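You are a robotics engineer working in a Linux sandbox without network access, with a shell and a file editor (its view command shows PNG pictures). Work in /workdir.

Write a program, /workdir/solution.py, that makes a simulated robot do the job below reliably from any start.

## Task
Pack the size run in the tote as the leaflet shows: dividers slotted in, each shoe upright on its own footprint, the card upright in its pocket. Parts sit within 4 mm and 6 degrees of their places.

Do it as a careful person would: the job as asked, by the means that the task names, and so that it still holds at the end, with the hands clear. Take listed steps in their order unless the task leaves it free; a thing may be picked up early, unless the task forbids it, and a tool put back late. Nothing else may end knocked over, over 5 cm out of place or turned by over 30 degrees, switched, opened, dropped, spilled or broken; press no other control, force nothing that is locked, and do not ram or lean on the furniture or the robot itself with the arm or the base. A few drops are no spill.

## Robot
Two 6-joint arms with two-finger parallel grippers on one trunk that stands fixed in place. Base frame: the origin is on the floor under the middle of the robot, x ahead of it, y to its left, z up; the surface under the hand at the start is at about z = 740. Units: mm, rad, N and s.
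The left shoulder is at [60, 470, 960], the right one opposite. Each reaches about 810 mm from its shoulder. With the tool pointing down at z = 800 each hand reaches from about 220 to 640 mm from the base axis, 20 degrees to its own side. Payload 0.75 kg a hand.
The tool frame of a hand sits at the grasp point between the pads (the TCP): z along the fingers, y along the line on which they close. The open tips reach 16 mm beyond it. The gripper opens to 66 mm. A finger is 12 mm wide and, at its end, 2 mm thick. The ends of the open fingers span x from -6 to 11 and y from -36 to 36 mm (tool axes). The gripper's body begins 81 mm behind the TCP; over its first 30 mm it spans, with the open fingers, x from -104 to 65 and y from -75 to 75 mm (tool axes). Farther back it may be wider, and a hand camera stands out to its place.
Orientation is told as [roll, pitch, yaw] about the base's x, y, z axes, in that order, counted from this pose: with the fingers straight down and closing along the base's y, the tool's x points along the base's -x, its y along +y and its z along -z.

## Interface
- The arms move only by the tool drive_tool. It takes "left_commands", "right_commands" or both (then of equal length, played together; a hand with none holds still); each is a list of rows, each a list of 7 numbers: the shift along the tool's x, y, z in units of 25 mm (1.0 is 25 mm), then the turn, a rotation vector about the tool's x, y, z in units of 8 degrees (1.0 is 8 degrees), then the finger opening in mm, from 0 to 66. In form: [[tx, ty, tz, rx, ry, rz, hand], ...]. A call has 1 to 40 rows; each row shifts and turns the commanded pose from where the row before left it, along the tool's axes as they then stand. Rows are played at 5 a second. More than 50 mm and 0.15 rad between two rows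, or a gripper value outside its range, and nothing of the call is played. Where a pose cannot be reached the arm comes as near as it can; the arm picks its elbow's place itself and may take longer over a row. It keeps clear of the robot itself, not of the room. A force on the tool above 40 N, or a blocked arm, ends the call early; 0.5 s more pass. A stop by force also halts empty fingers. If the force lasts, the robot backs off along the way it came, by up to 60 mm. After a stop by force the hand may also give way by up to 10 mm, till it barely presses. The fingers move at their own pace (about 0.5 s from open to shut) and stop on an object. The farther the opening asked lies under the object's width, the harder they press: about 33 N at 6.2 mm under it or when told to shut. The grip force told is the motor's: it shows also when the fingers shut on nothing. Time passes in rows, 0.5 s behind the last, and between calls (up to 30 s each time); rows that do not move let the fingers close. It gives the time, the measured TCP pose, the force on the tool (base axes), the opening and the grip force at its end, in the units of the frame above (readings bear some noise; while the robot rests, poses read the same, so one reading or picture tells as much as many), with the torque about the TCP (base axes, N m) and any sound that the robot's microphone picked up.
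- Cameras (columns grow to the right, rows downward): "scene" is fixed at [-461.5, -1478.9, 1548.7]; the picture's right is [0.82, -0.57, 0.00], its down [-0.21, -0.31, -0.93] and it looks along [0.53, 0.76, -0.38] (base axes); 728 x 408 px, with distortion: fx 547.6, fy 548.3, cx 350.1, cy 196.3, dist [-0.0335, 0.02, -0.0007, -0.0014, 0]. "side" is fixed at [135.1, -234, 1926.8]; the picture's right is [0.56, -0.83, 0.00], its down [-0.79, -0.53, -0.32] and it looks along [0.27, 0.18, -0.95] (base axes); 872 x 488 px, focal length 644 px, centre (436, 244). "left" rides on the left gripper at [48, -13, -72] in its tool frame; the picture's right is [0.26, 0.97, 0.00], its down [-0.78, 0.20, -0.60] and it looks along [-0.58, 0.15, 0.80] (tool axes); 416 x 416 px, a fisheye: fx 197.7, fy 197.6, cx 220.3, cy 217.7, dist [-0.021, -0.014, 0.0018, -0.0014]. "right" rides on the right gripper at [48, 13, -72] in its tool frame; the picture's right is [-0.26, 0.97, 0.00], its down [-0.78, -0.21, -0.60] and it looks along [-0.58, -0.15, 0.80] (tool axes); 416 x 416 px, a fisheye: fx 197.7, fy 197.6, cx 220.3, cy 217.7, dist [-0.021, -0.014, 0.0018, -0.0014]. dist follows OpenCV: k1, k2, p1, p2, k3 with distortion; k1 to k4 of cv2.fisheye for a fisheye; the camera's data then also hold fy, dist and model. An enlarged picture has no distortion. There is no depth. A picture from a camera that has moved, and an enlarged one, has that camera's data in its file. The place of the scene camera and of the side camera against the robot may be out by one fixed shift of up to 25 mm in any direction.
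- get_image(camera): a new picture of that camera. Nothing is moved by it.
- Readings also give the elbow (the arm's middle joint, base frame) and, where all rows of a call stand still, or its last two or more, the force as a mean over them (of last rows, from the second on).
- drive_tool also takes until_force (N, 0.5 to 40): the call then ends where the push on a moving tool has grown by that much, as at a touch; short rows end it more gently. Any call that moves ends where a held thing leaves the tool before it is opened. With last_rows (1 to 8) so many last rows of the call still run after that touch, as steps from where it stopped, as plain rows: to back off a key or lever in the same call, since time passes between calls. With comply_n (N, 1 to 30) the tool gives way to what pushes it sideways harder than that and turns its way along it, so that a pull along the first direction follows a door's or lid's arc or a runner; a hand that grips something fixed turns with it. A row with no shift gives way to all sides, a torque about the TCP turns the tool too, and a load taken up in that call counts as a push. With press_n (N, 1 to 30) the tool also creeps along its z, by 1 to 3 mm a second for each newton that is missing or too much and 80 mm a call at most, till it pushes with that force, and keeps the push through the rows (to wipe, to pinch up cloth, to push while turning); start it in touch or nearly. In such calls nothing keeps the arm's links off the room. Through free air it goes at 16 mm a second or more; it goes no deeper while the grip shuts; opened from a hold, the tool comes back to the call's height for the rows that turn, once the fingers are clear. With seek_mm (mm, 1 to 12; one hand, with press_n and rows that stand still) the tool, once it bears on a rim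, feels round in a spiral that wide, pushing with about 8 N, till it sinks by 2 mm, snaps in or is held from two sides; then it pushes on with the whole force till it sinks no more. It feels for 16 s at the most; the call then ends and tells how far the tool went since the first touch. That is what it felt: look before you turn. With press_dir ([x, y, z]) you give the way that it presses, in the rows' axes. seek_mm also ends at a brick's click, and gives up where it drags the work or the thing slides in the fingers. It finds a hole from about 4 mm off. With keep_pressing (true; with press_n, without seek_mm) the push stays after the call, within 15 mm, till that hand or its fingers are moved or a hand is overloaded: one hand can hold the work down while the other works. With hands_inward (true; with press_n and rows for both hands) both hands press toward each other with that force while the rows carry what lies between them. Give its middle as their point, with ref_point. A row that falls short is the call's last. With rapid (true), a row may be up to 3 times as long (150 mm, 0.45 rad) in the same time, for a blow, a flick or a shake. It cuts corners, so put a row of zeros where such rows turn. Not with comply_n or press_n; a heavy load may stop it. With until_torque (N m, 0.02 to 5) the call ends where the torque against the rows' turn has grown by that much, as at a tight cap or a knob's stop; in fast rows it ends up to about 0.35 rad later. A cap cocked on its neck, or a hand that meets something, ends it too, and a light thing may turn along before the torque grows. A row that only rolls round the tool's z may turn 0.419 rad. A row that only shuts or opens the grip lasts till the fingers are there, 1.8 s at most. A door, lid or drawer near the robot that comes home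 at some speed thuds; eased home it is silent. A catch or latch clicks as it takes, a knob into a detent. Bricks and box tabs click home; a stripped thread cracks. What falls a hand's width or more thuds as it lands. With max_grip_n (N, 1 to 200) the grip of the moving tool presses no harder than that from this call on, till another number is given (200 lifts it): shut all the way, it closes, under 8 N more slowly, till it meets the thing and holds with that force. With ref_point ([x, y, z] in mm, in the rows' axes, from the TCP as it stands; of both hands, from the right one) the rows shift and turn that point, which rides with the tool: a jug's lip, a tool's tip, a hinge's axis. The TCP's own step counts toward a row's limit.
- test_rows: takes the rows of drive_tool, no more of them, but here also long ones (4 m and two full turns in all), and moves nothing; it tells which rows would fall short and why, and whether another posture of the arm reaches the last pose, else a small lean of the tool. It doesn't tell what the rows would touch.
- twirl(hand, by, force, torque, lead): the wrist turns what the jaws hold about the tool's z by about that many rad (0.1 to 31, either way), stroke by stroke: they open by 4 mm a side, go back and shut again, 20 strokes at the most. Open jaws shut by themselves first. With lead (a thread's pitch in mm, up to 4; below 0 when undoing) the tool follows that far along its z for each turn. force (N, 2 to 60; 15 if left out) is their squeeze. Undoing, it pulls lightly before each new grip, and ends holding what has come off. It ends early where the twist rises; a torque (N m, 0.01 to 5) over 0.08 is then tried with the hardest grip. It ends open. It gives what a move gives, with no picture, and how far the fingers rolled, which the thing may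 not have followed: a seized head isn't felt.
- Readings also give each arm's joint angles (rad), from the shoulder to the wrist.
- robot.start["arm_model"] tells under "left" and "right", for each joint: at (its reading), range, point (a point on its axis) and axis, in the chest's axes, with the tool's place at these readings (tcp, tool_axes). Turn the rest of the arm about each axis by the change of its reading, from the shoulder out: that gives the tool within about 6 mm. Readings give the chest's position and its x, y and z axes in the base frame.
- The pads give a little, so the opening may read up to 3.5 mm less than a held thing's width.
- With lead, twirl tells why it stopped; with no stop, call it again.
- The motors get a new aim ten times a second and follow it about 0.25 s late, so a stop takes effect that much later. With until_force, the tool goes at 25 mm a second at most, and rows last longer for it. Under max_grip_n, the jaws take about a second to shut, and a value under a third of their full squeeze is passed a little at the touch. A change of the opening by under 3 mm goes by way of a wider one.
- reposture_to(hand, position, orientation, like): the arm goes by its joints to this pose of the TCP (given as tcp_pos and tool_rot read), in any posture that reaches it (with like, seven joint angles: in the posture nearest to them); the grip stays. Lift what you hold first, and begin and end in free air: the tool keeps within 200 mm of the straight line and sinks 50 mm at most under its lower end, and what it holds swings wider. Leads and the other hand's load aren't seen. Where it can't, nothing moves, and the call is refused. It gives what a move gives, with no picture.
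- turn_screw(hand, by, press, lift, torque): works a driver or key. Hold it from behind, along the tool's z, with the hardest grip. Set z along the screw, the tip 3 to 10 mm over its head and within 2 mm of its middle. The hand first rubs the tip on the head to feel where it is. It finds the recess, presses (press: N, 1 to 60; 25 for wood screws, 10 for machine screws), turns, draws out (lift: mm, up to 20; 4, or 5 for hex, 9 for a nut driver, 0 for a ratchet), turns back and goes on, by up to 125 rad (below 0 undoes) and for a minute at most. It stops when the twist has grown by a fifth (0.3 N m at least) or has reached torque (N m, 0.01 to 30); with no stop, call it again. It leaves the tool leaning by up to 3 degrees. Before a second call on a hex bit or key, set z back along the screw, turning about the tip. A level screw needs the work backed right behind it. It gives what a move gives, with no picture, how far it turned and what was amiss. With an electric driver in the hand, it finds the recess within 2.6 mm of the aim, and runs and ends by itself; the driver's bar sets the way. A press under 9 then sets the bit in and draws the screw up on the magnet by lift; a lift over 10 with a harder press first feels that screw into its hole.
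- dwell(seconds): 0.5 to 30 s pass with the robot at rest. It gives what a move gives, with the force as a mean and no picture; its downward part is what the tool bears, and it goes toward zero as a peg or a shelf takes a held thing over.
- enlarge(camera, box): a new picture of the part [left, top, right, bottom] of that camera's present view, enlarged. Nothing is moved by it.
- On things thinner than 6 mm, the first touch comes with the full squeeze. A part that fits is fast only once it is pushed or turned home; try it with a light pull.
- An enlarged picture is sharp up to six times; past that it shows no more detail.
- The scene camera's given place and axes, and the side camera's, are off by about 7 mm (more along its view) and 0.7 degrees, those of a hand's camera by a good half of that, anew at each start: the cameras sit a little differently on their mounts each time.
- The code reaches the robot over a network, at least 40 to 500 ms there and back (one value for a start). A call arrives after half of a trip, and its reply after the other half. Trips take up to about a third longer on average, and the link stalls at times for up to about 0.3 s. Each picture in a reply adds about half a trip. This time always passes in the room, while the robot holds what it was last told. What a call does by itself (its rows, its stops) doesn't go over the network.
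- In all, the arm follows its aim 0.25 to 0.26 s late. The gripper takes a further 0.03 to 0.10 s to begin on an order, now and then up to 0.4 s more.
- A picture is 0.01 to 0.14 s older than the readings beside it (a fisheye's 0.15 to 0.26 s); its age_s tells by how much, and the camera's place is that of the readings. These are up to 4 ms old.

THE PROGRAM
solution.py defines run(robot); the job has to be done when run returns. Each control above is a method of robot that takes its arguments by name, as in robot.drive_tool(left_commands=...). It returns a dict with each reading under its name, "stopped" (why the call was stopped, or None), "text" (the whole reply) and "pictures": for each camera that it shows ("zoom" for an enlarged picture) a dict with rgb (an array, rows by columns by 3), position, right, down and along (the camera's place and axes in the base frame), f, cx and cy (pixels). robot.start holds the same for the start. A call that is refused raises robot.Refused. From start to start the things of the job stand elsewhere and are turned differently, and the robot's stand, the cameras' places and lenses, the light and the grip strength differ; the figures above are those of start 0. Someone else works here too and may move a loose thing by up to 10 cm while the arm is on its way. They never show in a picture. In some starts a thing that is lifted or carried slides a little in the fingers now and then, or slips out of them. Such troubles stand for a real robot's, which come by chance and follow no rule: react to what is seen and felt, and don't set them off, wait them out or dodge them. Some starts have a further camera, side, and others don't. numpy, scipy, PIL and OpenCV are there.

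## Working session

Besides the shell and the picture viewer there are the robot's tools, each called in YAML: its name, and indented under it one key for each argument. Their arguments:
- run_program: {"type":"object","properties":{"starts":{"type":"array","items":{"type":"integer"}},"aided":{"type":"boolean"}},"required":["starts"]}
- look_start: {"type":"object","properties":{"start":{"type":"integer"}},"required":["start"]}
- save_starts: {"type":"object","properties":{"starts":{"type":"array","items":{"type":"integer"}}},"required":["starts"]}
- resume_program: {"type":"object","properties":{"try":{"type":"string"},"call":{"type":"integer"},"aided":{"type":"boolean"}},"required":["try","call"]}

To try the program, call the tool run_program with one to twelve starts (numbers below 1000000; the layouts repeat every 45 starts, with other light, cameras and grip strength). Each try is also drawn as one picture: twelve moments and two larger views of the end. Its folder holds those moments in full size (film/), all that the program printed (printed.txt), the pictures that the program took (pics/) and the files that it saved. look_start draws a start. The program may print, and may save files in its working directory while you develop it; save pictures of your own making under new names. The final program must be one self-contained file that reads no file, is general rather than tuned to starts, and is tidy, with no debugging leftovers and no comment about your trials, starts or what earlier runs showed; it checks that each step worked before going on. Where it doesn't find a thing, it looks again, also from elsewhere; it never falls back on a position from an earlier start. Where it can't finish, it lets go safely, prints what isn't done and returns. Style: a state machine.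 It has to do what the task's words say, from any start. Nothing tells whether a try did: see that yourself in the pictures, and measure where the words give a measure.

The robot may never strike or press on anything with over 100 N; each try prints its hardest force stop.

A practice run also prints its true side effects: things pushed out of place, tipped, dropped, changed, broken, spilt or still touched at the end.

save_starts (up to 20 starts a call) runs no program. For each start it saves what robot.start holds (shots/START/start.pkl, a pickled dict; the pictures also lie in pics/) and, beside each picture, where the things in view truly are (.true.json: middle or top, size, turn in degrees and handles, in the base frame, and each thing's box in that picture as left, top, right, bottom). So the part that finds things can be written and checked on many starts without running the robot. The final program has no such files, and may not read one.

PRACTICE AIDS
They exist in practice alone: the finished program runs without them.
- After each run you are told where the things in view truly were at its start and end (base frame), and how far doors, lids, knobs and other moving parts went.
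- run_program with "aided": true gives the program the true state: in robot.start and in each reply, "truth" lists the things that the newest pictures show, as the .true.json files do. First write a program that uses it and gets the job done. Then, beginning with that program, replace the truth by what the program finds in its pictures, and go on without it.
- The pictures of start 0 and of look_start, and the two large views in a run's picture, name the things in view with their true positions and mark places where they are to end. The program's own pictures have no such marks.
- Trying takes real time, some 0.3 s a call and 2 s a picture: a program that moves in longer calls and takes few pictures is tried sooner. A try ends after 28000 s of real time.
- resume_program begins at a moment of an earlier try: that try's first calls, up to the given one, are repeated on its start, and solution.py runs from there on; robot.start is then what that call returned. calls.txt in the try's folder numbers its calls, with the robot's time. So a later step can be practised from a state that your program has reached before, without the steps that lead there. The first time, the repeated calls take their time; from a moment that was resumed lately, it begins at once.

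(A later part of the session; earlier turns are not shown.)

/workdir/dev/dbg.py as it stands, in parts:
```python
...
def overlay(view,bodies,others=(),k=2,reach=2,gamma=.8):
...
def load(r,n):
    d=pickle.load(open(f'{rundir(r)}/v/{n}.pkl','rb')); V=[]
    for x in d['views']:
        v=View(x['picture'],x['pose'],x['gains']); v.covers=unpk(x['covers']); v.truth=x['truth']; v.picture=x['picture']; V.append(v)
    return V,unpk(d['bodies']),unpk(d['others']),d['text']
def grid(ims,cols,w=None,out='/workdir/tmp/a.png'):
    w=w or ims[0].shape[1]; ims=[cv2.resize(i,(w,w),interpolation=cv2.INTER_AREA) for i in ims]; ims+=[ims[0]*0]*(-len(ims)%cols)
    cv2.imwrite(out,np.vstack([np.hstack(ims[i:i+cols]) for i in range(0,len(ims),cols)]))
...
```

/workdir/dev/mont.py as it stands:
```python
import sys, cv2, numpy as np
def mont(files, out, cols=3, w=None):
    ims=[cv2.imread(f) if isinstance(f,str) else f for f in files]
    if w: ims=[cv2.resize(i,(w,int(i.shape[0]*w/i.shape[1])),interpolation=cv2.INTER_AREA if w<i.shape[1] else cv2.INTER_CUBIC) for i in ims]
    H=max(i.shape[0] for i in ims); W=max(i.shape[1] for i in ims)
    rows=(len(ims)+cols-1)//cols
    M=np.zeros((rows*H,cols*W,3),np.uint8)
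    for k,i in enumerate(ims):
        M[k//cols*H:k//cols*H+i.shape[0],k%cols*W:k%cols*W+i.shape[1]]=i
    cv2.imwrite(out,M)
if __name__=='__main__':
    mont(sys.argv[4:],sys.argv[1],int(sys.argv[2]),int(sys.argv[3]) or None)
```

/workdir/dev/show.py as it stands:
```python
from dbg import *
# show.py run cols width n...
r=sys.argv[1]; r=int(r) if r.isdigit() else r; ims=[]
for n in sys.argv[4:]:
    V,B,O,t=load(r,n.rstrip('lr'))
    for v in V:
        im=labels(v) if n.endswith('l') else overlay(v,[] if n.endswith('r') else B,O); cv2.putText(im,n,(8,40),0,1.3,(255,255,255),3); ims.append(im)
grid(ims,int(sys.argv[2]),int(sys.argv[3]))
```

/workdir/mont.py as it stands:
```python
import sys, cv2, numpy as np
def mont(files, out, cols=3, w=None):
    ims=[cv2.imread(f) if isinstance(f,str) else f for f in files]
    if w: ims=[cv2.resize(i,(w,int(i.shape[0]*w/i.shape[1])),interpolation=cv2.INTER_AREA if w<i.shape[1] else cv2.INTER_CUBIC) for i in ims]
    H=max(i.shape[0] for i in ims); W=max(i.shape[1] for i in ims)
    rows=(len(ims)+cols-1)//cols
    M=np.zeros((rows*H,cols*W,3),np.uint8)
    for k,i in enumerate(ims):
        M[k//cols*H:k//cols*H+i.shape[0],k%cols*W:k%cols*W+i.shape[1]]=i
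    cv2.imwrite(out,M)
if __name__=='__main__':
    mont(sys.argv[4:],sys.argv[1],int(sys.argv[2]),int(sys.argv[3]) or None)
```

run_program:
  starts: [0,1,2,3,5,6]
  aided: true

```text
start 0: the program ran to its end; ended at 151 s after 61 calls; force stops 0; side effects: none; picture: runs/019_start0/film.png
truly, at the start (base frame, mm): brown divider middle [550.0, 161.0, 776.0], turned -1.0 degrees; brown divider middle [551.0, 197.0, 776.0], turned -1.0 degrees; brown divider middle [551.0, 233.0, 776.0], turned -1.0 degrees; white divider middle [552.0, 269.0, 776.0], turned -1.0 degrees; pink shoe middle [430.0, -501.0, 771.0], turned -35.0 degrees; pink shoe middle [640.0, -279.0, 771.0], turned -97.0 degrees; yellow shoe middle [399.0, 451.0, 773.0], turned 15.0 degrees; yellow shoe middle [608.0, -471.0, 773.0], turned -95.0 degrees; green shoe middle [419.0, -276.0, 775.0], turned -86.0 degrees; green shoe middle [517.0, -376.0, 775.0], turned 84.0 degrees; red shoe middle [600.0, -579.0, 778.0], turned -98.0 degrees; red shoe middle [581.0, 424.0, 777.0], turned 162.0 degrees; size run card middle [310.0, 217.0, 776.0], turned -100.0 degrees; grooved tote middle [491.0, -50.0, 776.0], turned -90.0 degrees; shoe strap middle [426.0, -275.0, 793.0], turned to -0.0 degrees (shut 0.0, open 110.0); shoe strap middle [397.0, 459.0, 790.0], turned to -0.0 degrees (shut 0.0, open 110.0)
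truly, at the end (base frame, mm): brown divider middle [550.0, 161.0, 776.0], turned -1.0 degrees; brown divider middle [551.0, 197.0, 776.0], turned -1.0 degrees; brown divider middle [551.0, 233.0, 776.0], turned -1.0 degrees; white divider middle [552.0, 269.0, 776.0], turned -1.0 degrees; pink shoe middle [430.0, -501.0, 771.0], turned -35.0 degrees; pink shoe middle [640.0, -279.0, 771.0], turned -97.0 degrees; yellow shoe middle [399.0, 451.0, 773.0], turned 15.0 degrees; yellow shoe middle [608.0, -471.0, 773.0], turned -95.0 degrees; green shoe middle [419.0, -276.0, 775.0], turned -86.0 degrees; green shoe middle [517.0, -376.0, 775.0], turned 84.0 degrees; red shoe middle [600.0, -579.0, 778.0], turned -98.0 degrees; red shoe middle [581.0, 424.0, 777.0], turned 162.0 degrees; size run card middle [310.0, 217.0, 776.0], turned -100.0 degrees; shoe strap middle [397.0, 459.0, 790.0], turned to -0.0 degrees (shut 0.0, open 110.0); shoe strap middle [434.0, -495.0, 786.0], turned to -0.0 degrees (shut 0.0, open 110.0); shoe strap middle [578.0, 416.0, 796.0], turned to -0.0 degrees (shut 0.0, open 110.0)
truly, parts that move: shoe strap turns from 0 (shut) to 110 (open) degrees: -0 at the start, -0 to -0 on the way, -0 at the end; shoe strap turns from 0 (shut) to 110 (open) degrees: -0 at the start, -0 to -0 on the way, -0 at the end; shoe strap turns from 0 (shut) to 110 (open) degrees: -0 at the start, -0 to -0 on the way, -0 at the end; shoe strap turns from 0 (shut) to 110 (open) degrees: -0 at the start, -0 to -0 on the way, -0 at the end; shoe strap turns from 0 (shut) to 110 (open) degrees: -0 at the start, -0 to -0 on the way, -0 at the end; shoe strap turns from 0 (shut) to 110 (open) degrees: -0 at the start, -0 to -0 on the way, -0 at the end; shoe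 strap turns from 0 (shut) to 110 (open) degrees: -0 at the start, -0 to -0 on the way, -0 at the end; shoe strap turns from 0 (shut) to 110 (open) degrees: -0 at the start, -0 to -0 on the way, -0 at the end
   else: _run(spy)
          ~~~~^^^^^
  File "solution.py", line 1480, in run
    Job(robot).run()
    ~~~~~~~~~~~~~~^^
  File "solution.py", line 1258, in run
    state = state()
  File "solution.py", line 1329, in survey
    shoe.pose = find(views, [Body(shoe.mesh, np.eye(4))], bench.standing(), shoe.material, [np.eye(4)]).pose
                ^^^^^^^^^^^^^^^^^^^^^^^^^^^^^^^^^^^^^^^^^^^^^^^^^^^^^^^^^^^^^^^^^^^^^^^^^^^^^^^^^^^^^^^^^^^^
AttributeError: 'NoneType' object has no attribute 'pose'

start 1: the program ran to its end; ended at 889 s after 672 calls; force stops 0; side effects: none; picture: runs/019_start1/film.png
truly, at the start (base frame, mm): brown divider middle [544.0, 220.0, 776.0], turned -2.0 degrees; brown divider middle [545.0, 256.0, 776.0], turned -2.0 degrees; brown divider middle [546.0, 292.0, 776.0], turned -2.0 degrees; white divider middle [548.0, 328.0, 776.0], turned -2.0 degrees; pink shoe middle [329.0, -325.0, 771.0], turned -81.0 degrees; pink shoe middle [571.0, -221.0, 771.0], turned -86.0 degrees; yellow shoe middle [320.0, 483.0, 773.0], turned 55.0 degrees; yellow shoe middle [566.0, -492.0, 773.0], turned -37.0 degrees; green shoe middle [330.0, -219.0, 775.0], turned -85.0 degrees; green shoe middle [549.0, -317.0, 775.0], turned 90.0 degrees; red shoe middle [371.0, -500.0, 778.0], turned 93.0 degrees; red shoe middle [543.0, 457.0, 777.0], turned -4.0 degrees; size run card middle [298.0, 292.0, 776.0], turned -82.0 degrees; shoe strap middle [363.0, -501.0, 796.0], turned to -0.0 degrees (shut 0.0, open 110.0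); shoe strap middle [570.0, -486.0, 790.0], turned to -0.0 degrees (shut 0.0, open 110.0); shoe strap middle [544.0, 465.0, 796.0], turned to -0.0 degrees (shut 0.0, open 110.0)
truly, at the end (base frame, mm): brown divider middle [444.0, -82.0, 774.0], turned 0.0 degrees; brown divider middle [444.0, -2.0, 774.0], turned 0.0 degrees; brown divider middle [444.0, 80.0, 774.0], turned 0.0 degrees; white divider middle [444.0, -1.0, 774.0], turned -90.0 degrees; pink shoe middle [357.0, 121.0, 775.0], turned -90.0 degrees; pink shoe middle [356.0, 40.0, 775.0], turned -90.0 degrees; yellow shoe middle [357.0, -44.0, 777.0], turned -89.0 degrees; yellow shoe middle [358.0, -123.0, 777.0], turned -90.0 degrees; green shoe middle [530.0, 120.0, 779.0], turned -90.0 degrees; green shoe middle [530.0, 40.0, 779.0], turned -90.0 degrees; red shoe middle [530.0, -44.0, 781.0], turned -90.0 degrees; red shoe middle [543.0, 457.0, 777.0], turned -4.0 degrees; size run card middle [298.0, 292.0, 776.0], turned -82.0 degrees; shoe strap middle [538.0, -44.0, 800.0], turned to -0.0 degrees (shut 0.0, open 110.0); shoe strap middle [538.0, 40.0, 797.0], turned to -0.0 degrees (shut 0.0, open 110.0); grooved tote middle [441.0, -1.0, 776.0], turned -90.0 degrees
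truly, parts that move: shoe strap turns from 0 (shut) to 110 (open) degrees: -0 at the start, -0 to -0 on the way, -0 at the end; shoe strap turns from 0 (shut) to 110 (open) degrees: -0 at the start, -0 to -0 on the way, -0 at the end; shoe strap turns from 0 (shut) to 110 (open) degrees: -0 at the start, -0 to -0 on the way, -0 at the end; shoe strap turns from 0 (shut) to 110 (open) degrees: -0 at the start, -0 to -0 on the way, -0 at the end; shoe strap turns from 0 (shut) to 110 (open) degrees: -0 at the start, -0 to -0 on the way, -0 at the end; shoe strap turns from 0 (shut) to 110 (open) degrees: -0 at the start, -0 to -0 on the way, -0 at the end; shoe strap turns from 0 (shut) to 110 (open) degrees: -0 at the start, -0 to -0 on the way, -0 at the end; shoe strap turns from 0 (shut) to 110 (open) degrees: -0 at the start, -0 to -0 on the way, -0 at the end
Traceback (most recent call last):
  File "solution.py", line 1552, in run
    else: _run(spy)
          ~~~~^^^^^
  File "solution.py", line 1480, in run
    Job(robot).run()
    ~~~~~~~~~~~~~~^^
  File "solution.py", line 1258, in run
    state = state()
  File "solution.py", line 1355, in plan
    raise Trouble(f"no way to bring the {self.part.name} to its place")
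<run_path>.Trouble: no way to bring the right red shoe to its place

start 2: the program ran to its end; ended at 854 s after 567 calls; force stops 0; side effects: none; picture: runs/019_start2/film.png
truly, at the start (base frame, mm): brown divider middle [581.0, 133.0, 776.0], turned 0.0 degrees; brown divider middle [581.0, 169.0, 776.0], turned 0.0 degrees; brown divider middle [581.0, 205.0, 776.0], turned 0.0 degrees; white divider middle [581.0, 241.0, 776.0], turned 0.0 degrees; pink shoe middle [306.0, -430.0, 771.0], turned -82.0 degrees; pink shoe middle [548.0, -319.0, 771.0], turned -87.0 degrees; yellow shoe middle [362.0, 332.0, 773.0], turned -47.0 degrees; yellow shoe middle [525.0, -627.0, 773.0], turned -158.0 degrees; green shoe middle [333.0, -322.0, 775.0], turned -87.0 degrees; green shoe middle [547.0, -415.0, 775.0], turned 88.0 degrees; red shoe middle [363.0, -576.0, 778.0], turned -19.0 degrees; red shoe middle [609.0, 437.0, 777.0], turned -155.0 degrees; size run card middle [349.0, 160.0, 776.0], turned -105.0 degrees; grooved tote middle [441.0, -100.0, 776.0], turned -90.0 degrees; shoe strap middle [367.0, 337.0, 790.0], turned to -0.0 degrees (shut 0.0, open 110.0); shoe strap middle [341.0, -321.0, 793.0], turned to -0.0 degrees (shut 0.0, open 110.0)
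truly, at the end (base frame, mm): brown divider middle [444.0, -179.0, 774.0], turned 180.0 degrees; brown divider middle [444.0, -98.0, 774.0], turned 180.0 degrees; brown divider middle [445.0, -18.0, 774.0], turned 0.0 degrees; white divider middle [444.0, -98.0, 774.0], turned -90.0 degrees; pink shoe middle [360.0, 24.0, 775.0], turned -91.0 degrees; pink shoe middle [357.0, -58.0, 775.0], turned -90.0 degrees; yellow shoe middle [357.0, -137.0, 777.0], turned -91.0 degrees; yellow shoe middle [356.0, -219.0, 777.0], turned -91.0 degrees; green shoe middle [531.0, 22.0, 779.0], turned -91.0 degrees; green shoe middle [532.0, -57.0, 779.0], turned -90.0 degrees; red shoe middle [271.0, -582.0, 778.0], turned -23.0 degrees; red shoe middle [609.0, 437.0, 777.0], turned -155.0 degrees; size run card middle [349.0, 160.0, 776.0], turned -105.0 degrees; shoe strap middle [274.0, -574.0, 796.0], turned to -0.0 degrees (shut 0.0, open 110.0); shoe strap middle [613.0, 429.0, 796.0], turned to -0.0 degrees (shut 0.0, open 110.0); shoe strap middle [363.0, -219.0, 794.0], turned to -0.0 degrees (shut 0.0, open 110.0)
truly, parts that move: shoe strap turns from 0 (shut) to 110 (open) degrees: -0 at the start, -0 to -0 on the way, -0 at the end; shoe strap turns from 0 (shut) to 110 (open) degrees: -0 at the start, -0 to -0 on the way, -0 at the end; shoe strap turns from 0 (shut) to 110 (open) degrees: -0 at the start, -0 to -0 on the way, -0 at the end; shoe strap turns from 0 (shut) to 110 (open) degrees: -0 at the start, -0 to -0 on the way, -0 at the end; shoe strap turns from 0 (shut) to 110 (open) degrees: -0 at the start, -0 to -0 on the way, -0 at the end; shoe strap turns from 0 (shut) to 110 (open) degrees: -0 at the start, -0 to -0 on the way, -0 at the end; shoe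 strap turns from 0 (shut) to 110 (open) degrees: -0 at the start, -0 to -0 on the way, -0 at the end; shoe strap turns from 0 (shut) to 110 (open) degrees: -0 at the start, -0 to -0 on the way, -0 at the end
):
  File "solution.py", line 1552, in run
    else: _run(spy)
          ~~~~^^^^^
  File "solution.py", line 1480, in run
    Job(robot).run()
    ~~~~~~~~~~~~~~^^
  File "solution.py", line 1258, in run
    state = state()
  File "solution.py", line 1366, in pick
    self.refit(part, bench.look(arm))
    ~~~~~~~~~~^^^^^^^^^^^^^^^^^^^^^^^
  File "solution.py", line 1281, in refit
    raise Trouble(f"the {part.name} is not where it was")
<run_path>.Trouble: the left red shoe is not where it was

start 3: the program ran to its end; ended at 160 s after 61 calls; force stops 0; side effects: none; picture: runs/019_start3/film.png
truly, at the start (base frame, mm): brown divider middle [569.0, 266.0, 776.0], turned 2.0 degrees; brown divider middle [568.0, 302.0, 776.0], turned 2.0 degrees; brown divider middle [567.0, 338.0, 776.0], turned 2.0 degrees; white divider middle [566.0, 374.0, 776.0], turned 2.0 degrees; pink shoe middle [369.0, -285.0, 771.0], turned -100.0 degrees; pink shoe middle [582.0, -173.0, 771.0], turned -85.0 degrees; yellow shoe middle [507.0, 519.0, 773.0], turned 4.0 degrees; yellow shoe middle [607.0, -426.0, 773.0], turned -66.0 degrees; green shoe middle [371.0, -186.0, 775.0], turned -92.0 degrees; green shoe middle [561.0, -270.0, 775.0], turned 95.0 degrees; red shoe middle [426.0, -485.0, 778.0], turned -133.0 degrees; red shoe middle [658.0, 532.0, 777.0], turned 66.0 degrees; size run card middle [344.0, 329.0, 776.0], turned -103.0 degrees; shoe strap middle [379.0, -186.0, 793.0], turned to -0.0 degrees (shut 0.0, open 110.0);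 grooved tote middle [492.0, 50.0, 776.0], turned -90.0 degrees; shoe strap middle [376.0, -286.0, 786.0], turned to -0.0 degrees (shut 0.0, open 110.0)
truly, at the end (base frame, mm): brown divider middle [569.0, 266.0, 776.0], turned 2.0 degrees; brown divider middle [568.0, 302.0, 776.0], turned 2.0 degrees; brown divider middle [567.0, 338.0, 776.0], turned 2.0 degrees; white divider middle [566.0, 374.0, 776.0], turned 2.0 degrees; pink shoe middle [369.0, -285.0, 771.0], turned -100.0 degrees; pink shoe middle [582.0, -173.0, 771.0], turned -85.0 degrees; yellow shoe middle [507.0, 519.0, 773.0], turned 4.0 degrees; yellow shoe middle [607.0, -426.0, 773.0], turned -66.0 degrees; green shoe middle [371.0, -186.0, 775.0], turned -92.0 degrees; green shoe middle [561.0, -270.0, 775.0], turned 95.0 degrees; red shoe middle [426.0, -485.0, 778.0], turned -133.0 degrees; red shoe middle [658.0, 532.0, 777.0], turned 66.0 degrees; size run card middle [344.0, 329.0, 776.0], turned -103.0 degrees; shoe strap middle [433.0, -491.0, 796.0], turned to -0.0 degrees (shut 0.0, open 110.0); shoe strap middle [506.0, 526.0, 790.0], turned to -0.0 degrees (shut 0.0, open 110.0); shoe strap middle [376.0, -286.0, 786.0], turned to -0.0 degrees (shut 0.0, open 110.0)
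truly, parts that move: shoe strap turns from 0 (shut) to 110 (open) degrees: -0 at the start, -0 to -0 on the way, -0 at the end; shoe strap turns from 0 (shut) to 110 (open) degrees: -0 at the start, -0 to -0 on the way, -0 at the end; shoe strap turns from 0 (shut) to 110 (open) degrees: -0 at the start, -0 to -0 on the way, -0 at the end; shoe strap turns from 0 (shut) to 110 (open) degrees: -0 at the start, -0 to -0 on the way, -0 at the end; shoe strap turns from 0 (shut) to 110 (open) degrees: -0 at the start, -0 to -0 on the way, -0 at the end; shoe strap turns from 0 (shut) to 110 (open) degrees: -0 at the start, -0 to -0 on the way, -0 at the end; shoe strap turns from 0 (shut) to 110 (open) degrees: -0 at the start, -0 to -0 on the way, -0 at the end; shoe strap turns from 0 (shut) to 110 (open) degrees: -0 at the start, -0 to -0 on the way, -0 at the end
   else: _run(spy)
          ~~~~^^^^^
  File "solution.py", line 1480, in run
    Job(robot).run()
    ~~~~~~~~~~~~~~^^
  File "solution.py", line 1258, in run
    state = state()
  File "solution.py", line 1329, in survey
    shoe.pose = find(views, [Body(shoe.mesh, np.eye(4))], bench.standing(), shoe.material, [np.eye(4)]).pose
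                ^^^^^^^^^^^^^^^^^^^^^^^^^^^^^^^^^^^^^^^^^^^^^^^^^^^^^^^^^^^^^^^^^^^^^^^^^^^^^^^^^^^^^^^^^^^^
AttributeError: 'NoneType' object has no attribute 'pose'

start 5: the program ran to its end; ended at 402 s after 254 calls; force stops 0; side effects: none; picture: runs/019_start5/film.png
truly, at the start (base frame, mm): brown divider middle [538.0, 195.0, 776.0], turned -7.0 degrees; brown divider middle [543.0, 231.0, 776.0], turned -7.0 degrees; brown divider middle [548.0, 267.0, 776.0], turned -7.0 degrees; white divider middle [552.0, 302.0, 776.0], turned -7.0 degrees; pink shoe middle [305.0, -421.0, 771.0], turned -147.0 degrees; pink shoe middle [544.0, -290.0, 771.0], turned 95.0 degrees; yellow shoe middle [329.0, 426.0, 773.0], turned -86.0 degrees; yellow shoe middle [561.0, -535.0, 773.0], turned 49.0 degrees; green shoe middle [338.0, -285.0, 775.0], turned -91.0 degrees; green shoe middle [481.0, -408.0, 775.0], turned 83.0 degrees; red shoe middle [354.0, -576.0, 778.0], turned -81.0 degrees; red shoe middle [593.0, 459.0, 777.0], turned -15.0 degrees; size run card middle [320.0, 260.0, 776.0], turned -104.0 degrees; grooved tote middle [441.0, -50.0, 776.0], turned -90.0 degrees; shoe strap middle [337.0, 427.0, 790.0], turned to -0.0 degrees (shut 0.0, open 110.0); shoe strap middle [595.0, 467.0, 796.0], turned to -0.0 degrees (shut 0.0, open 110.0)
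truly, at the end (base frame, mm): brown divider middle [444.0, -132.0, 774.0], turned 180.0 degrees; brown divider middle [444.0, -49.0, 774.0], turned 0.0 degrees; brown divider middle [446.0, 31.0, 774.0], turned 0.0 degrees; white divider middle [443.0, -51.0, 820.0], turned -89.0 degrees; pink shoe middle [305.0, -421.0, 771.0], turned -147.0 degrees; pink shoe middle [544.0, -290.0, 771.0], turned 95.0 degrees; yellow shoe middle [329.0, 426.0, 773.0], turned -86.0 degrees; yellow shoe middle [561.0, -535.0, 773.0], turned 49.0 degrees; green shoe middle [338.0, -285.0, 775.0], turned -91.0 degrees; green shoe middle [481.0, -408.0, 775.0], turned 83.0 degrees; red shoe middle [354.0, -576.0, 778.0], turned -81.0 degrees; red shoe middle [593.0, 459.0, 777.0], turned -15.0 degrees; size run card middle [320.0, 260.0, 776.0], turned -104.0 degrees; grooved tote middle [441.0, -50.0, 776.0], turned -90.0 degrees; shoe strap middle [346.0, -285.0, 793.0], turned to -0.0 degrees (shut 0.0, open 110.0); shoe strap middle [537.0, -290.0, 786.0], turned to -0.0 degrees (shut 0.0, open 110.0)
truly, parts that move: shoe strap turns from 0 (shut) to 110 (open) degrees: -0 at the start, -0 to -0 on the way, -0 at the end; shoe strap turns from 0 (shut) to 110 (open) degrees: -0 at the start, -0 to -0 on the way, -0 at the end; shoe strap turns from 0 (shut) to 110 (open) degrees: -0 at the start, -0 to -0 on the way, -0 at the end; shoe strap turns from 0 (shut) to 110 (open) degrees: -0 at the start, -0 to -0 on the way, -0 at the end; shoe strap turns from 0 (shut) to 110 (open) degrees: -0 at the start, -0 to -0 on the way, -0 at the end; shoe strap turns from 0 (shut) to 110 (open) degrees: -0 at the start, -0 to -0 on the way, -0 at the end; shoe strap turns from 0 (shut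) to 110 (open) degrees: -0 at the start, -0 to -0 on the way, -0 at the end; shoe strap turns from 0 (shut) to 110 (open) degrees: -0 at the start, -0 to -0 on the way, -0 at the end
Traceback (most recent call last):
  File "solution.py", line 1552, in run
    else: _run(spy)
          ~~~~^^^^^
  File "solution.py", line 1480, in run
    Job(robot).run()
    ~~~~~~~~~~~~~~^^
  File "solution.py", line 1258, in run
    state = state()
  File "solution.py", line 1475, in check
    raise Trouble("bad")
<run_path>.Trouble: bad

start 6: the program ran to its end; ended at 163 s after 64 calls; force stops 0; side effects: none; picture: runs/019_start6/film.png
truly, at the start (base frame, mm): brown divider middle [526.0, 196.0, 776.0], turned 1.0 degrees; brown divider middle [525.0, 232.0, 776.0], turned 1.0 degrees; brown divider middle [525.0, 268.0, 776.0], turned 1.0 degrees; white divider middle [524.0, 304.0, 776.0], turned 1.0 degrees; pink shoe middle [335.0, -384.0, 771.0], turned -89.0 degrees; pink shoe middle [532.0, -292.0, 771.0], turned -70.0 degrees; yellow shoe middle [287.0, 414.0, 773.0], turned -13.0 degrees; yellow shoe middle [410.0, -589.0, 773.0], turned 115.0 degrees; green shoe middle [341.0, -289.0, 775.0], turned -83.0 degrees; green shoe middle [548.0, -407.0, 775.0], turned 75.0 degrees; red shoe middle [346.0, -465.0, 778.0], turned 92.0 degrees; red shoe middle [537.0, 465.0, 777.0], turned 14.0 degrees; size run card middle [293.0, 222.0, 776.0], turned -72.0 degrees; shoe strap middle [288.0, 421.0, 790.0], turned to -0.0 degrees (shut 0.0, open 110.0); card stand middle [292.0, 221.0, 751.0], turned -72.0 degrees; divider stand middle [525.0, 250.0, 752.0], turned -89.0 degrees
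truly, at the end (base frame, mm): brown divider middle [526.0, 196.0, 776.0], turned 1.0 degrees; brown divider middle [525.0, 232.0, 776.0], turned 1.0 degrees; brown divider middle [525.0, 268.0, 776.0], turned 1.0 degrees; white divider middle [524.0, 304.0, 776.0], turned 1.0 degrees; pink shoe middle [335.0, -384.0, 771.0], turned -89.0 degrees; pink shoe middle [532.0, -292.0, 771.0], turned -70.0 degrees; yellow shoe middle [287.0, 414.0, 773.0], turned -13.0 degrees; yellow shoe middle [410.0, -589.0, 773.0], turned 115.0 degrees; green shoe middle [341.0, -289.0, 775.0], turned -83.0 degrees; green shoe middle [548.0, -407.0, 775.0], turned 75.0 degrees; red shoe middle [346.0, -465.0, 778.0], turned 92.0 degrees; red shoe middle [537.0, 465.0, 777.0], turned 14.0 degrees; size run card middle [293.0, 222.0, 776.0], turned -72.0 degrees; shoe strap middle [337.0, -466.0, 796.0], turned to -0.0 degrees (shut 0.0, open 110.0); shoe strap middle [288.0, 421.0, 790.0], turned to -0.0 degrees (shut 0.0, open 110.0); shoe strap middle [403.0, -592.0, 790.0], turned to -0.0 degrees (shut 0.0, open 110.0)
truly, parts that move: shoe strap turns from 0 (shut) to 110 (open) degrees: -0 at the start, -0 to -0 on the way, -0 at the end; shoe strap turns from 0 (shut) to 110 (open) degrees: -0 at the start, -0 to -0 on the way, -0 at the end; shoe strap turns from 0 (shut) to 110 (open) degrees: -0 at the start, -0 to -0 on the way, -0 at the end; shoe strap turns from 0 (shut) to 110 (open) degrees: -0 at the start, -0 to -0 on the way, -0 at the end; shoe strap turns from 0 (shut) to 110 (open) degrees: -0 at the start, -0 to -0 on the way, -0 at the end; shoe strap turns from 0 (shut) to 110 (open) degrees: -0 at the start, -0 to -0 on the way, -0 at the end; shoe strap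 turns from 0 (shut) to 110 (open) degrees: -0 at the start, -0 to -0 on the way, -0 at the end; shoe strap turns from 0 (shut) to 110 (open) degrees: -0 at the start, -0 to -0 on the way, -0 at the end
Traceback (most recent call last):
  File "solution.py", line 1552, in run
    else: _run(spy)
          ~~~~^^^^^
  File "solution.py", line 1480, in run
    Job(robot).run()
    ~~~~~~~~~~~~~~^^
  File "solution.py", line 1258, in run
    state = state()
  File "solution.py", line 1326, in survey
    for body, copy in zip([stand] + parts, moved(group, fit.pose)):
                                                        ^^^^^^^^
AttributeError: 'NoneType' object has no attribute 'pose'
```

```bash
cd /workdir; for s in 0 3 6; do echo == $s; grep 'find\|END\|sight\|misses' runs/019_start$s/log.txt | cut -c1-230 | grep -v sight; done; grep END runs/019_start{1,2,5}/log.txt
```

```text
== 0
24 65s   misses [0.98 1.55 3.65 1.77 1.55 2.89 3.02 3.65 1.96 3.07] [ 3.55 11.39 -0.15  0.21 -0.08 -1.64 -0.15 -0.1   0.17  0.6  -1.11 -1.59  0.12 -0.01  0.37  0.26  0.05 -0.07] [0.94 1.   1.07] 
45 134s   misses [2.16 1.89 0.83 2.13 3.06 1.53 2.83 2.21 2.22 0.86] [-17.13  13.6   -1.5   -0.31   0.52   0.58   0.05  -0.65   0.04  -3.1    0.21   0.43   1.69   0.29   1.41  -0.26  -0.29  -0.21] [0.97 1.   1.05] 
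61 150s find 4 [ 72. 256.   0.] [(0.66, 0.45), (0.69, 0.48), (0.13, 0.08), (0.12, 0.08), (0.17, 0.1), (0.25, 0.16)] 189 [ 59.7  266.73  -1.94] -0.7 [v21]
61 150s find 4 [-168.  272.    0.] [(0.67, 0.48), (0.75, 0.56), (0.67, 0.48), (0.75, 0.56), (0.69, 0.44), (0.75, 0.56)] 46 [-186.74  268.52   -0.8 ] 79.1 [v22]
61 150s find 0 [ -48. -432.    0.] [(0.87, 0.71), (0.88, 0.69), (0.36, 0.27), (0.26, 0.17), (0.87, 0.71), (0.88, 0.69)] 85 [ -63.34 -450.4     0.99] 54.4 [v23]
61 150s find 0 [ 160. -232.    0.] [(0.27, 0.21), (0.47, 0.32), (0.96, 0.72), (0.78, 0.55), (0.28, 0.23), (0.42, 0.3)] 72 [ 146.66 -227.54   -0.53] -6.7 [v24]
61 150s find 1 [-104.  528.    0.] [(0.72, 0.62), (0.78, 0.62), (0.15, 0.13), (0.13, 0.08), (0.19, 0.13), (0.17, 0.13)] 89 [-96.59 501.61  -3.82] 105.1 [v25]
61 150s find 1 [ 136. -424.    0.] [(0.72, 0.57), (0.77, 0.67), (0.24, 0.15), (0.13, 0.1), (0.26, 0.22), (0.19, 0.13)] 85 [ 114.45 -421.38   -0.94] -4.4 [v26]
61 150s find 2 [   0. -320.    0.] [(0.93, 0.67), (0.92, 0.69), (0.31, 0.2), (0.35, 0.26), (0.93, 0.69), (0.92, 0.69)] 101 [  21.19 -325.03   -0.05] 173.8 [v27]
61 150s find 2 [ -48. -224.    0.] [(0.82, 0.64), (0.8, 0.53), (0.13, 0.11), (0.45, 0.28), (0.81, 0.63), (0.8, 0.54)] 70 [ -76.8  -226.59   -1.07] 4.4 [v28]
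61 150s find 3 [ 72. 432.   0.] [(0.91, 0.71), (0.73, 0.56), (0.92, 0.71), (0.74, 0.57), (0.24, 0.18), (0.26, 0.19)] 98 [ 86.58 474.8   -1.37] -107.6 [v29]
61 150s find 3 [ 136. -536.    0.] [(0.19, 0.11), (0.32, 0.24), (0.14, 0.11), (0.23, 0.17), (0.15, 0.13), (0.18, 0.18)] 24 [ 148.45 -542.8     0.14] 157.9 [v30]
    shoe.pose = find(views, [Body(shoe.mesh, np.eye(4))], bench.standing(), shoe.material, [np.eye(4)]).pose
61 150s END real 161 sim 119 cpu 34 
== 3
24 72s   misses [0.88 1.48 1.24 1.71 0.96 1.72 1.37 1.71 1.8  2.38] [15.31 28.94  0.55  0.05 -0.18 -5.05 -0.45  0.08  0.25  2.17 -1.53 -5.18 -1.22  3.36 -1.71 -0.07  0.34 -0.08] [0.96 1.   1.08] 
45 140s   misses [1.3  1.73 1.46 3.02 1.66 0.99 1.56 1.65 2.38 2.09] [-4.45 -5.4   1.13 -0.19 -0.17  0.39  0.04  0.06 -0.08  0.04 -0.65  0.45 -0.37  1.59 -0.06  0.   -0.29 -0.18] [0.94 1.   1.05] 
61 160s find 4 [ 72. 256.   0.] [(0.6, 0.46), (0.58, 0.5), (0.17, 0.09), (0.25, 0.15), (0.09, 0.04), (0.09, 0.06)] 174 [ 74.03 269.28   0.83] 1.5 [v21]
61 160s find 4 [-144.  272.    0.] [(0.71, 0.45), (0.9, 0.79), (0.71, 0.45), (0.9, 0.79), (0.69, 0.44), (0.9, 0.79)] 38 [-150.83  278.24    0.26] -103.8 [v22]
61 160s find 0 [-104. -344.    0.] [(0.93, 0.72), (0.92, 0.77), (0.92, 0.73), (0.92, 0.77), (0.19, 0.12), (0.38, 0.25)] 93 [-123.84 -334.8    -0.71] -9.2 [v23]
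61 160s find 0 [ 112. -224.    0.] [(0.29, 0.19), (0.63, 0.41), (0.94, 0.86), (0.93, 0.8), (0.95, 0.87), (0.95, 0.81)] 95 [  88.45 -222.04   -1.07] 5.2 [v24]
61 160s find 1 [  8. 496.   0.] [(0.19, 0.13), (0.13, 0.11), (0.61, 0.52), (0.92, 0.74), (0.23, 0.16), (0.16, 0.13)] 71 [ 14.29 468.47  -1.18] 93.5 [v25]
61 160s find 1 [ 136. -464.    0.] [(0.12, 0.1), (0.17, 0.12), (0.13, 0.07), (0.14, 0.12), (0.13, 0.1), (0.22, 0.12)] 14 [ 162.73 -462.26   -0.43] -160.1 [v26]
    shoe.pose = find(views, [Body(shoe.mesh, np.eye(4))], bench.standing(), shoe.material, [np.eye(4)]).pose
61 160s END real 166 sim 127 cpu 30 
== 6
24 69s   misses [0.58 1.14 1.02 1.69 0.93 1.07 0.7  1.64 1.04 1.89] [ 3.99 10.36  0.27 -0.18 -0.14  0.09  0.01  0.48 -0.39 -1.12 -1.19  0.03  0.76  1.72 -6.14  0.68 -0.14 -0.12] [0.91 1.   1.09] 
48 142s   misses [1.18 1.08 0.67 1.96 1.33 1.34 3.04 1.39 1.31 1.5 ] [15.73 -5.84 -0.54  0.02 -0.48  1.89  0.17  0.44  0.22 -0.24 -0.21  1.98 -0.58 -5.58 -1.64 -0.05  0.04  0.18] [0.94 1.   1.04] 
64 163s find 4 [ 80. 288.   0.] [(0.56, 0.45), (0.96, 0.74), (0.26, 0.22), (0.46, 0.38), (0.21, 0.14), (0.17, 0.08)] 155 [ 81.3  300.53  -3.  ] 0.7 [v21]
64 163s find 4 [-136.  272.    0.] [(0.71, 0.53), (0.63, 0.38), (0.71, 0.53), (0.63, 0.38), (0.71, 0.53), (0.59, 0.34)] 24 [-152.53  271.31    0.18] -73.7 [v22]
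64 163s find 4 [-176.  440.    0.] [(0.37, 0.24), (0.28, 0.22), (0.37, 0.24), (0.28, 0.22), (0.29, 0.21), (0.24, 0.13)] 16 [-165.35  449.19   -0.33] -85.2 [v23]
64 163s find 4 [ -24. -536.    0.] [(0.19, 0.14), (0.16, 0.14), (0.19, 0.14), (0.16, 0.14), (0.08, 0.07), (0.15, 0.12)] 12 [  -3.45 -525.23    0.01] -166.1 [v24]
64 163s find 4 [176. 280.   0.] [(0.0, 0.0), (1.0, 1.0), (0.0, 0.0), (1.0, 1.0), (0.17, 0.17), (0.6, 0.57)] 3 [146.87 317.46   0.08] 177.9 [v25]
64 163s END real 152 sim 117 cpu 28 
runs/019_start1/log.txt:672 889s END real 886 sim 789 cpu 90 
runs/019_start2/log.txt:567 853s END real 790 sim 698 cpu 84 
runs/019_start5/log.txt:254 401s END real 383 sim 323 cpu 51 
```

```bash
cd /workdir && grep -A45 '== carry cross' runs/019_start5/log.txt | cut -c1-230 | head -40
```

```text
230 377s == carry cross divider 
235 385s     anchor 0.95 340 [-0.35  1.12  0.38  0.12  0.19 -0.04] 
235 385s     anchor 0.9 474 [-0.45  0.07 -0.64 -0.04 -0.02 -0.16] 
235 385s   load cross divider 0.95 174 [-0.05 -0.04  0.82 -0.94 -0.18  0.25] [0.2  0.11 0.21 0.09 0.14 0.11] est [  0.4  -0.4 124. ] -89.7 1.0 true [  0.5   0.  124. ] -89.0 1 [v53]
235 385s == slot cross divider 
237 388s     lower 0 stray 2.7 lag -6.1 [-10.1  12.1  -1. ] 1.8 
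239 388s     anchor 0.95 351 [ 0.11 -3.65  1.98  0.62  0.28 -0.21] 
239 388s     anchor 0.89 451 [-0.46  0.38 -0.78 -0.09 -0.04 -0.11] 
239 388s   load cross divider 0.9 156 [ 0.23  2.04 -1.44 -0.98  0.11 -0.07] [0.27 0.14 0.28 0.1  0.19 0.13] est [  2.2   3.6 104.7] -89.8 3.4 true [  0.5   4.  107. ] -89.0 3 [v54]
239 388s     settle 3.3 -7.5 
240 390s     settle 2.6 -1.2 
241 390s     settle 0.5 -1.1 
242 391s     lower 4 stray 1.4 lag -0.3 [ 12.4 -14.9  -1.2] 1.8 
243 392s     lower 0 stray 1.2 lag -1.3 [ 3.1 -3.1  2.9] 1.8 
245 394s   level [ 3.3 -3.1  2.3] est [ 0.5 -0.  96.5] -90.0 1.5 true [-2.5  0.  98. ] -90.0 2 
246 394s     lower 9 stray 1.9 lag -3.1 [ 3.9 -4.4  3.2] 1.7 
247 395s     lower 0 stray 2.6 lag 1.1 [ 0.1 -2.3  2.5] 1.7 
248 396s     lower 43 stray 2.6 lag 7.3 [ 5.3 -4.4  7.1] 1.7 
249 397s     lower 40 stray 3.4 lag 6.6 [ 2.7 -2.7 12.1] 1.7 
249 397s == release cross divider 
252 401s == check cross divider 
254 401s     anchor 0.94 405 [-0.54  0.79  0.64  0.07  0.12 -0.01] 
254 401s     anchor 0.8 459 [-0.26  0.13 -1.06 -0.02  0.01 -0.13] 
254 401s   check cross divider 0.95 186 [-1.14 -1.68 44.76  0.04  5.21  0.49] [0.41 0.09 0.41 0.1  0.25 0.07] est [-1.7 -1.6 78.6] -89.5 5.2 true [-1.5 -1.  80. ] -89.0 7 [v55]
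254 401s Traceback (most recent call last):
  File "solution.py", line 1552, in run
    else: _run(spy)
          ~~~~^^^^^
  File "solution.py", line 1480, in run
    Job(robot).run()
    ~~~~~~~~~~~~~~^^
  File "solution.py", line 1258, in run
    state = state()
  File "solution.py", line 1475, in check
    raise Trouble("bad")
<run_path>.Trouble: bad
 
254 401s END real 383 sim 323 cpu 51 
```

```bash
cd /workdir && python3 dev/show.py 019_start5 2 700 54 55 && cp tmp/a.png tmp/b.png && python3 - <<'E'
import sys; sys.path.insert(0,'dev')
from dbg import *
ims=[]
for r,n in (('019_start0',30),('019_start3',26),('019_start6',22)):
    V,B,O,t=load(r,n)
    for v in V: ims.append(overlay(v,B,O))
grid(ims,3,560)
E
```

```text
(no output)
```

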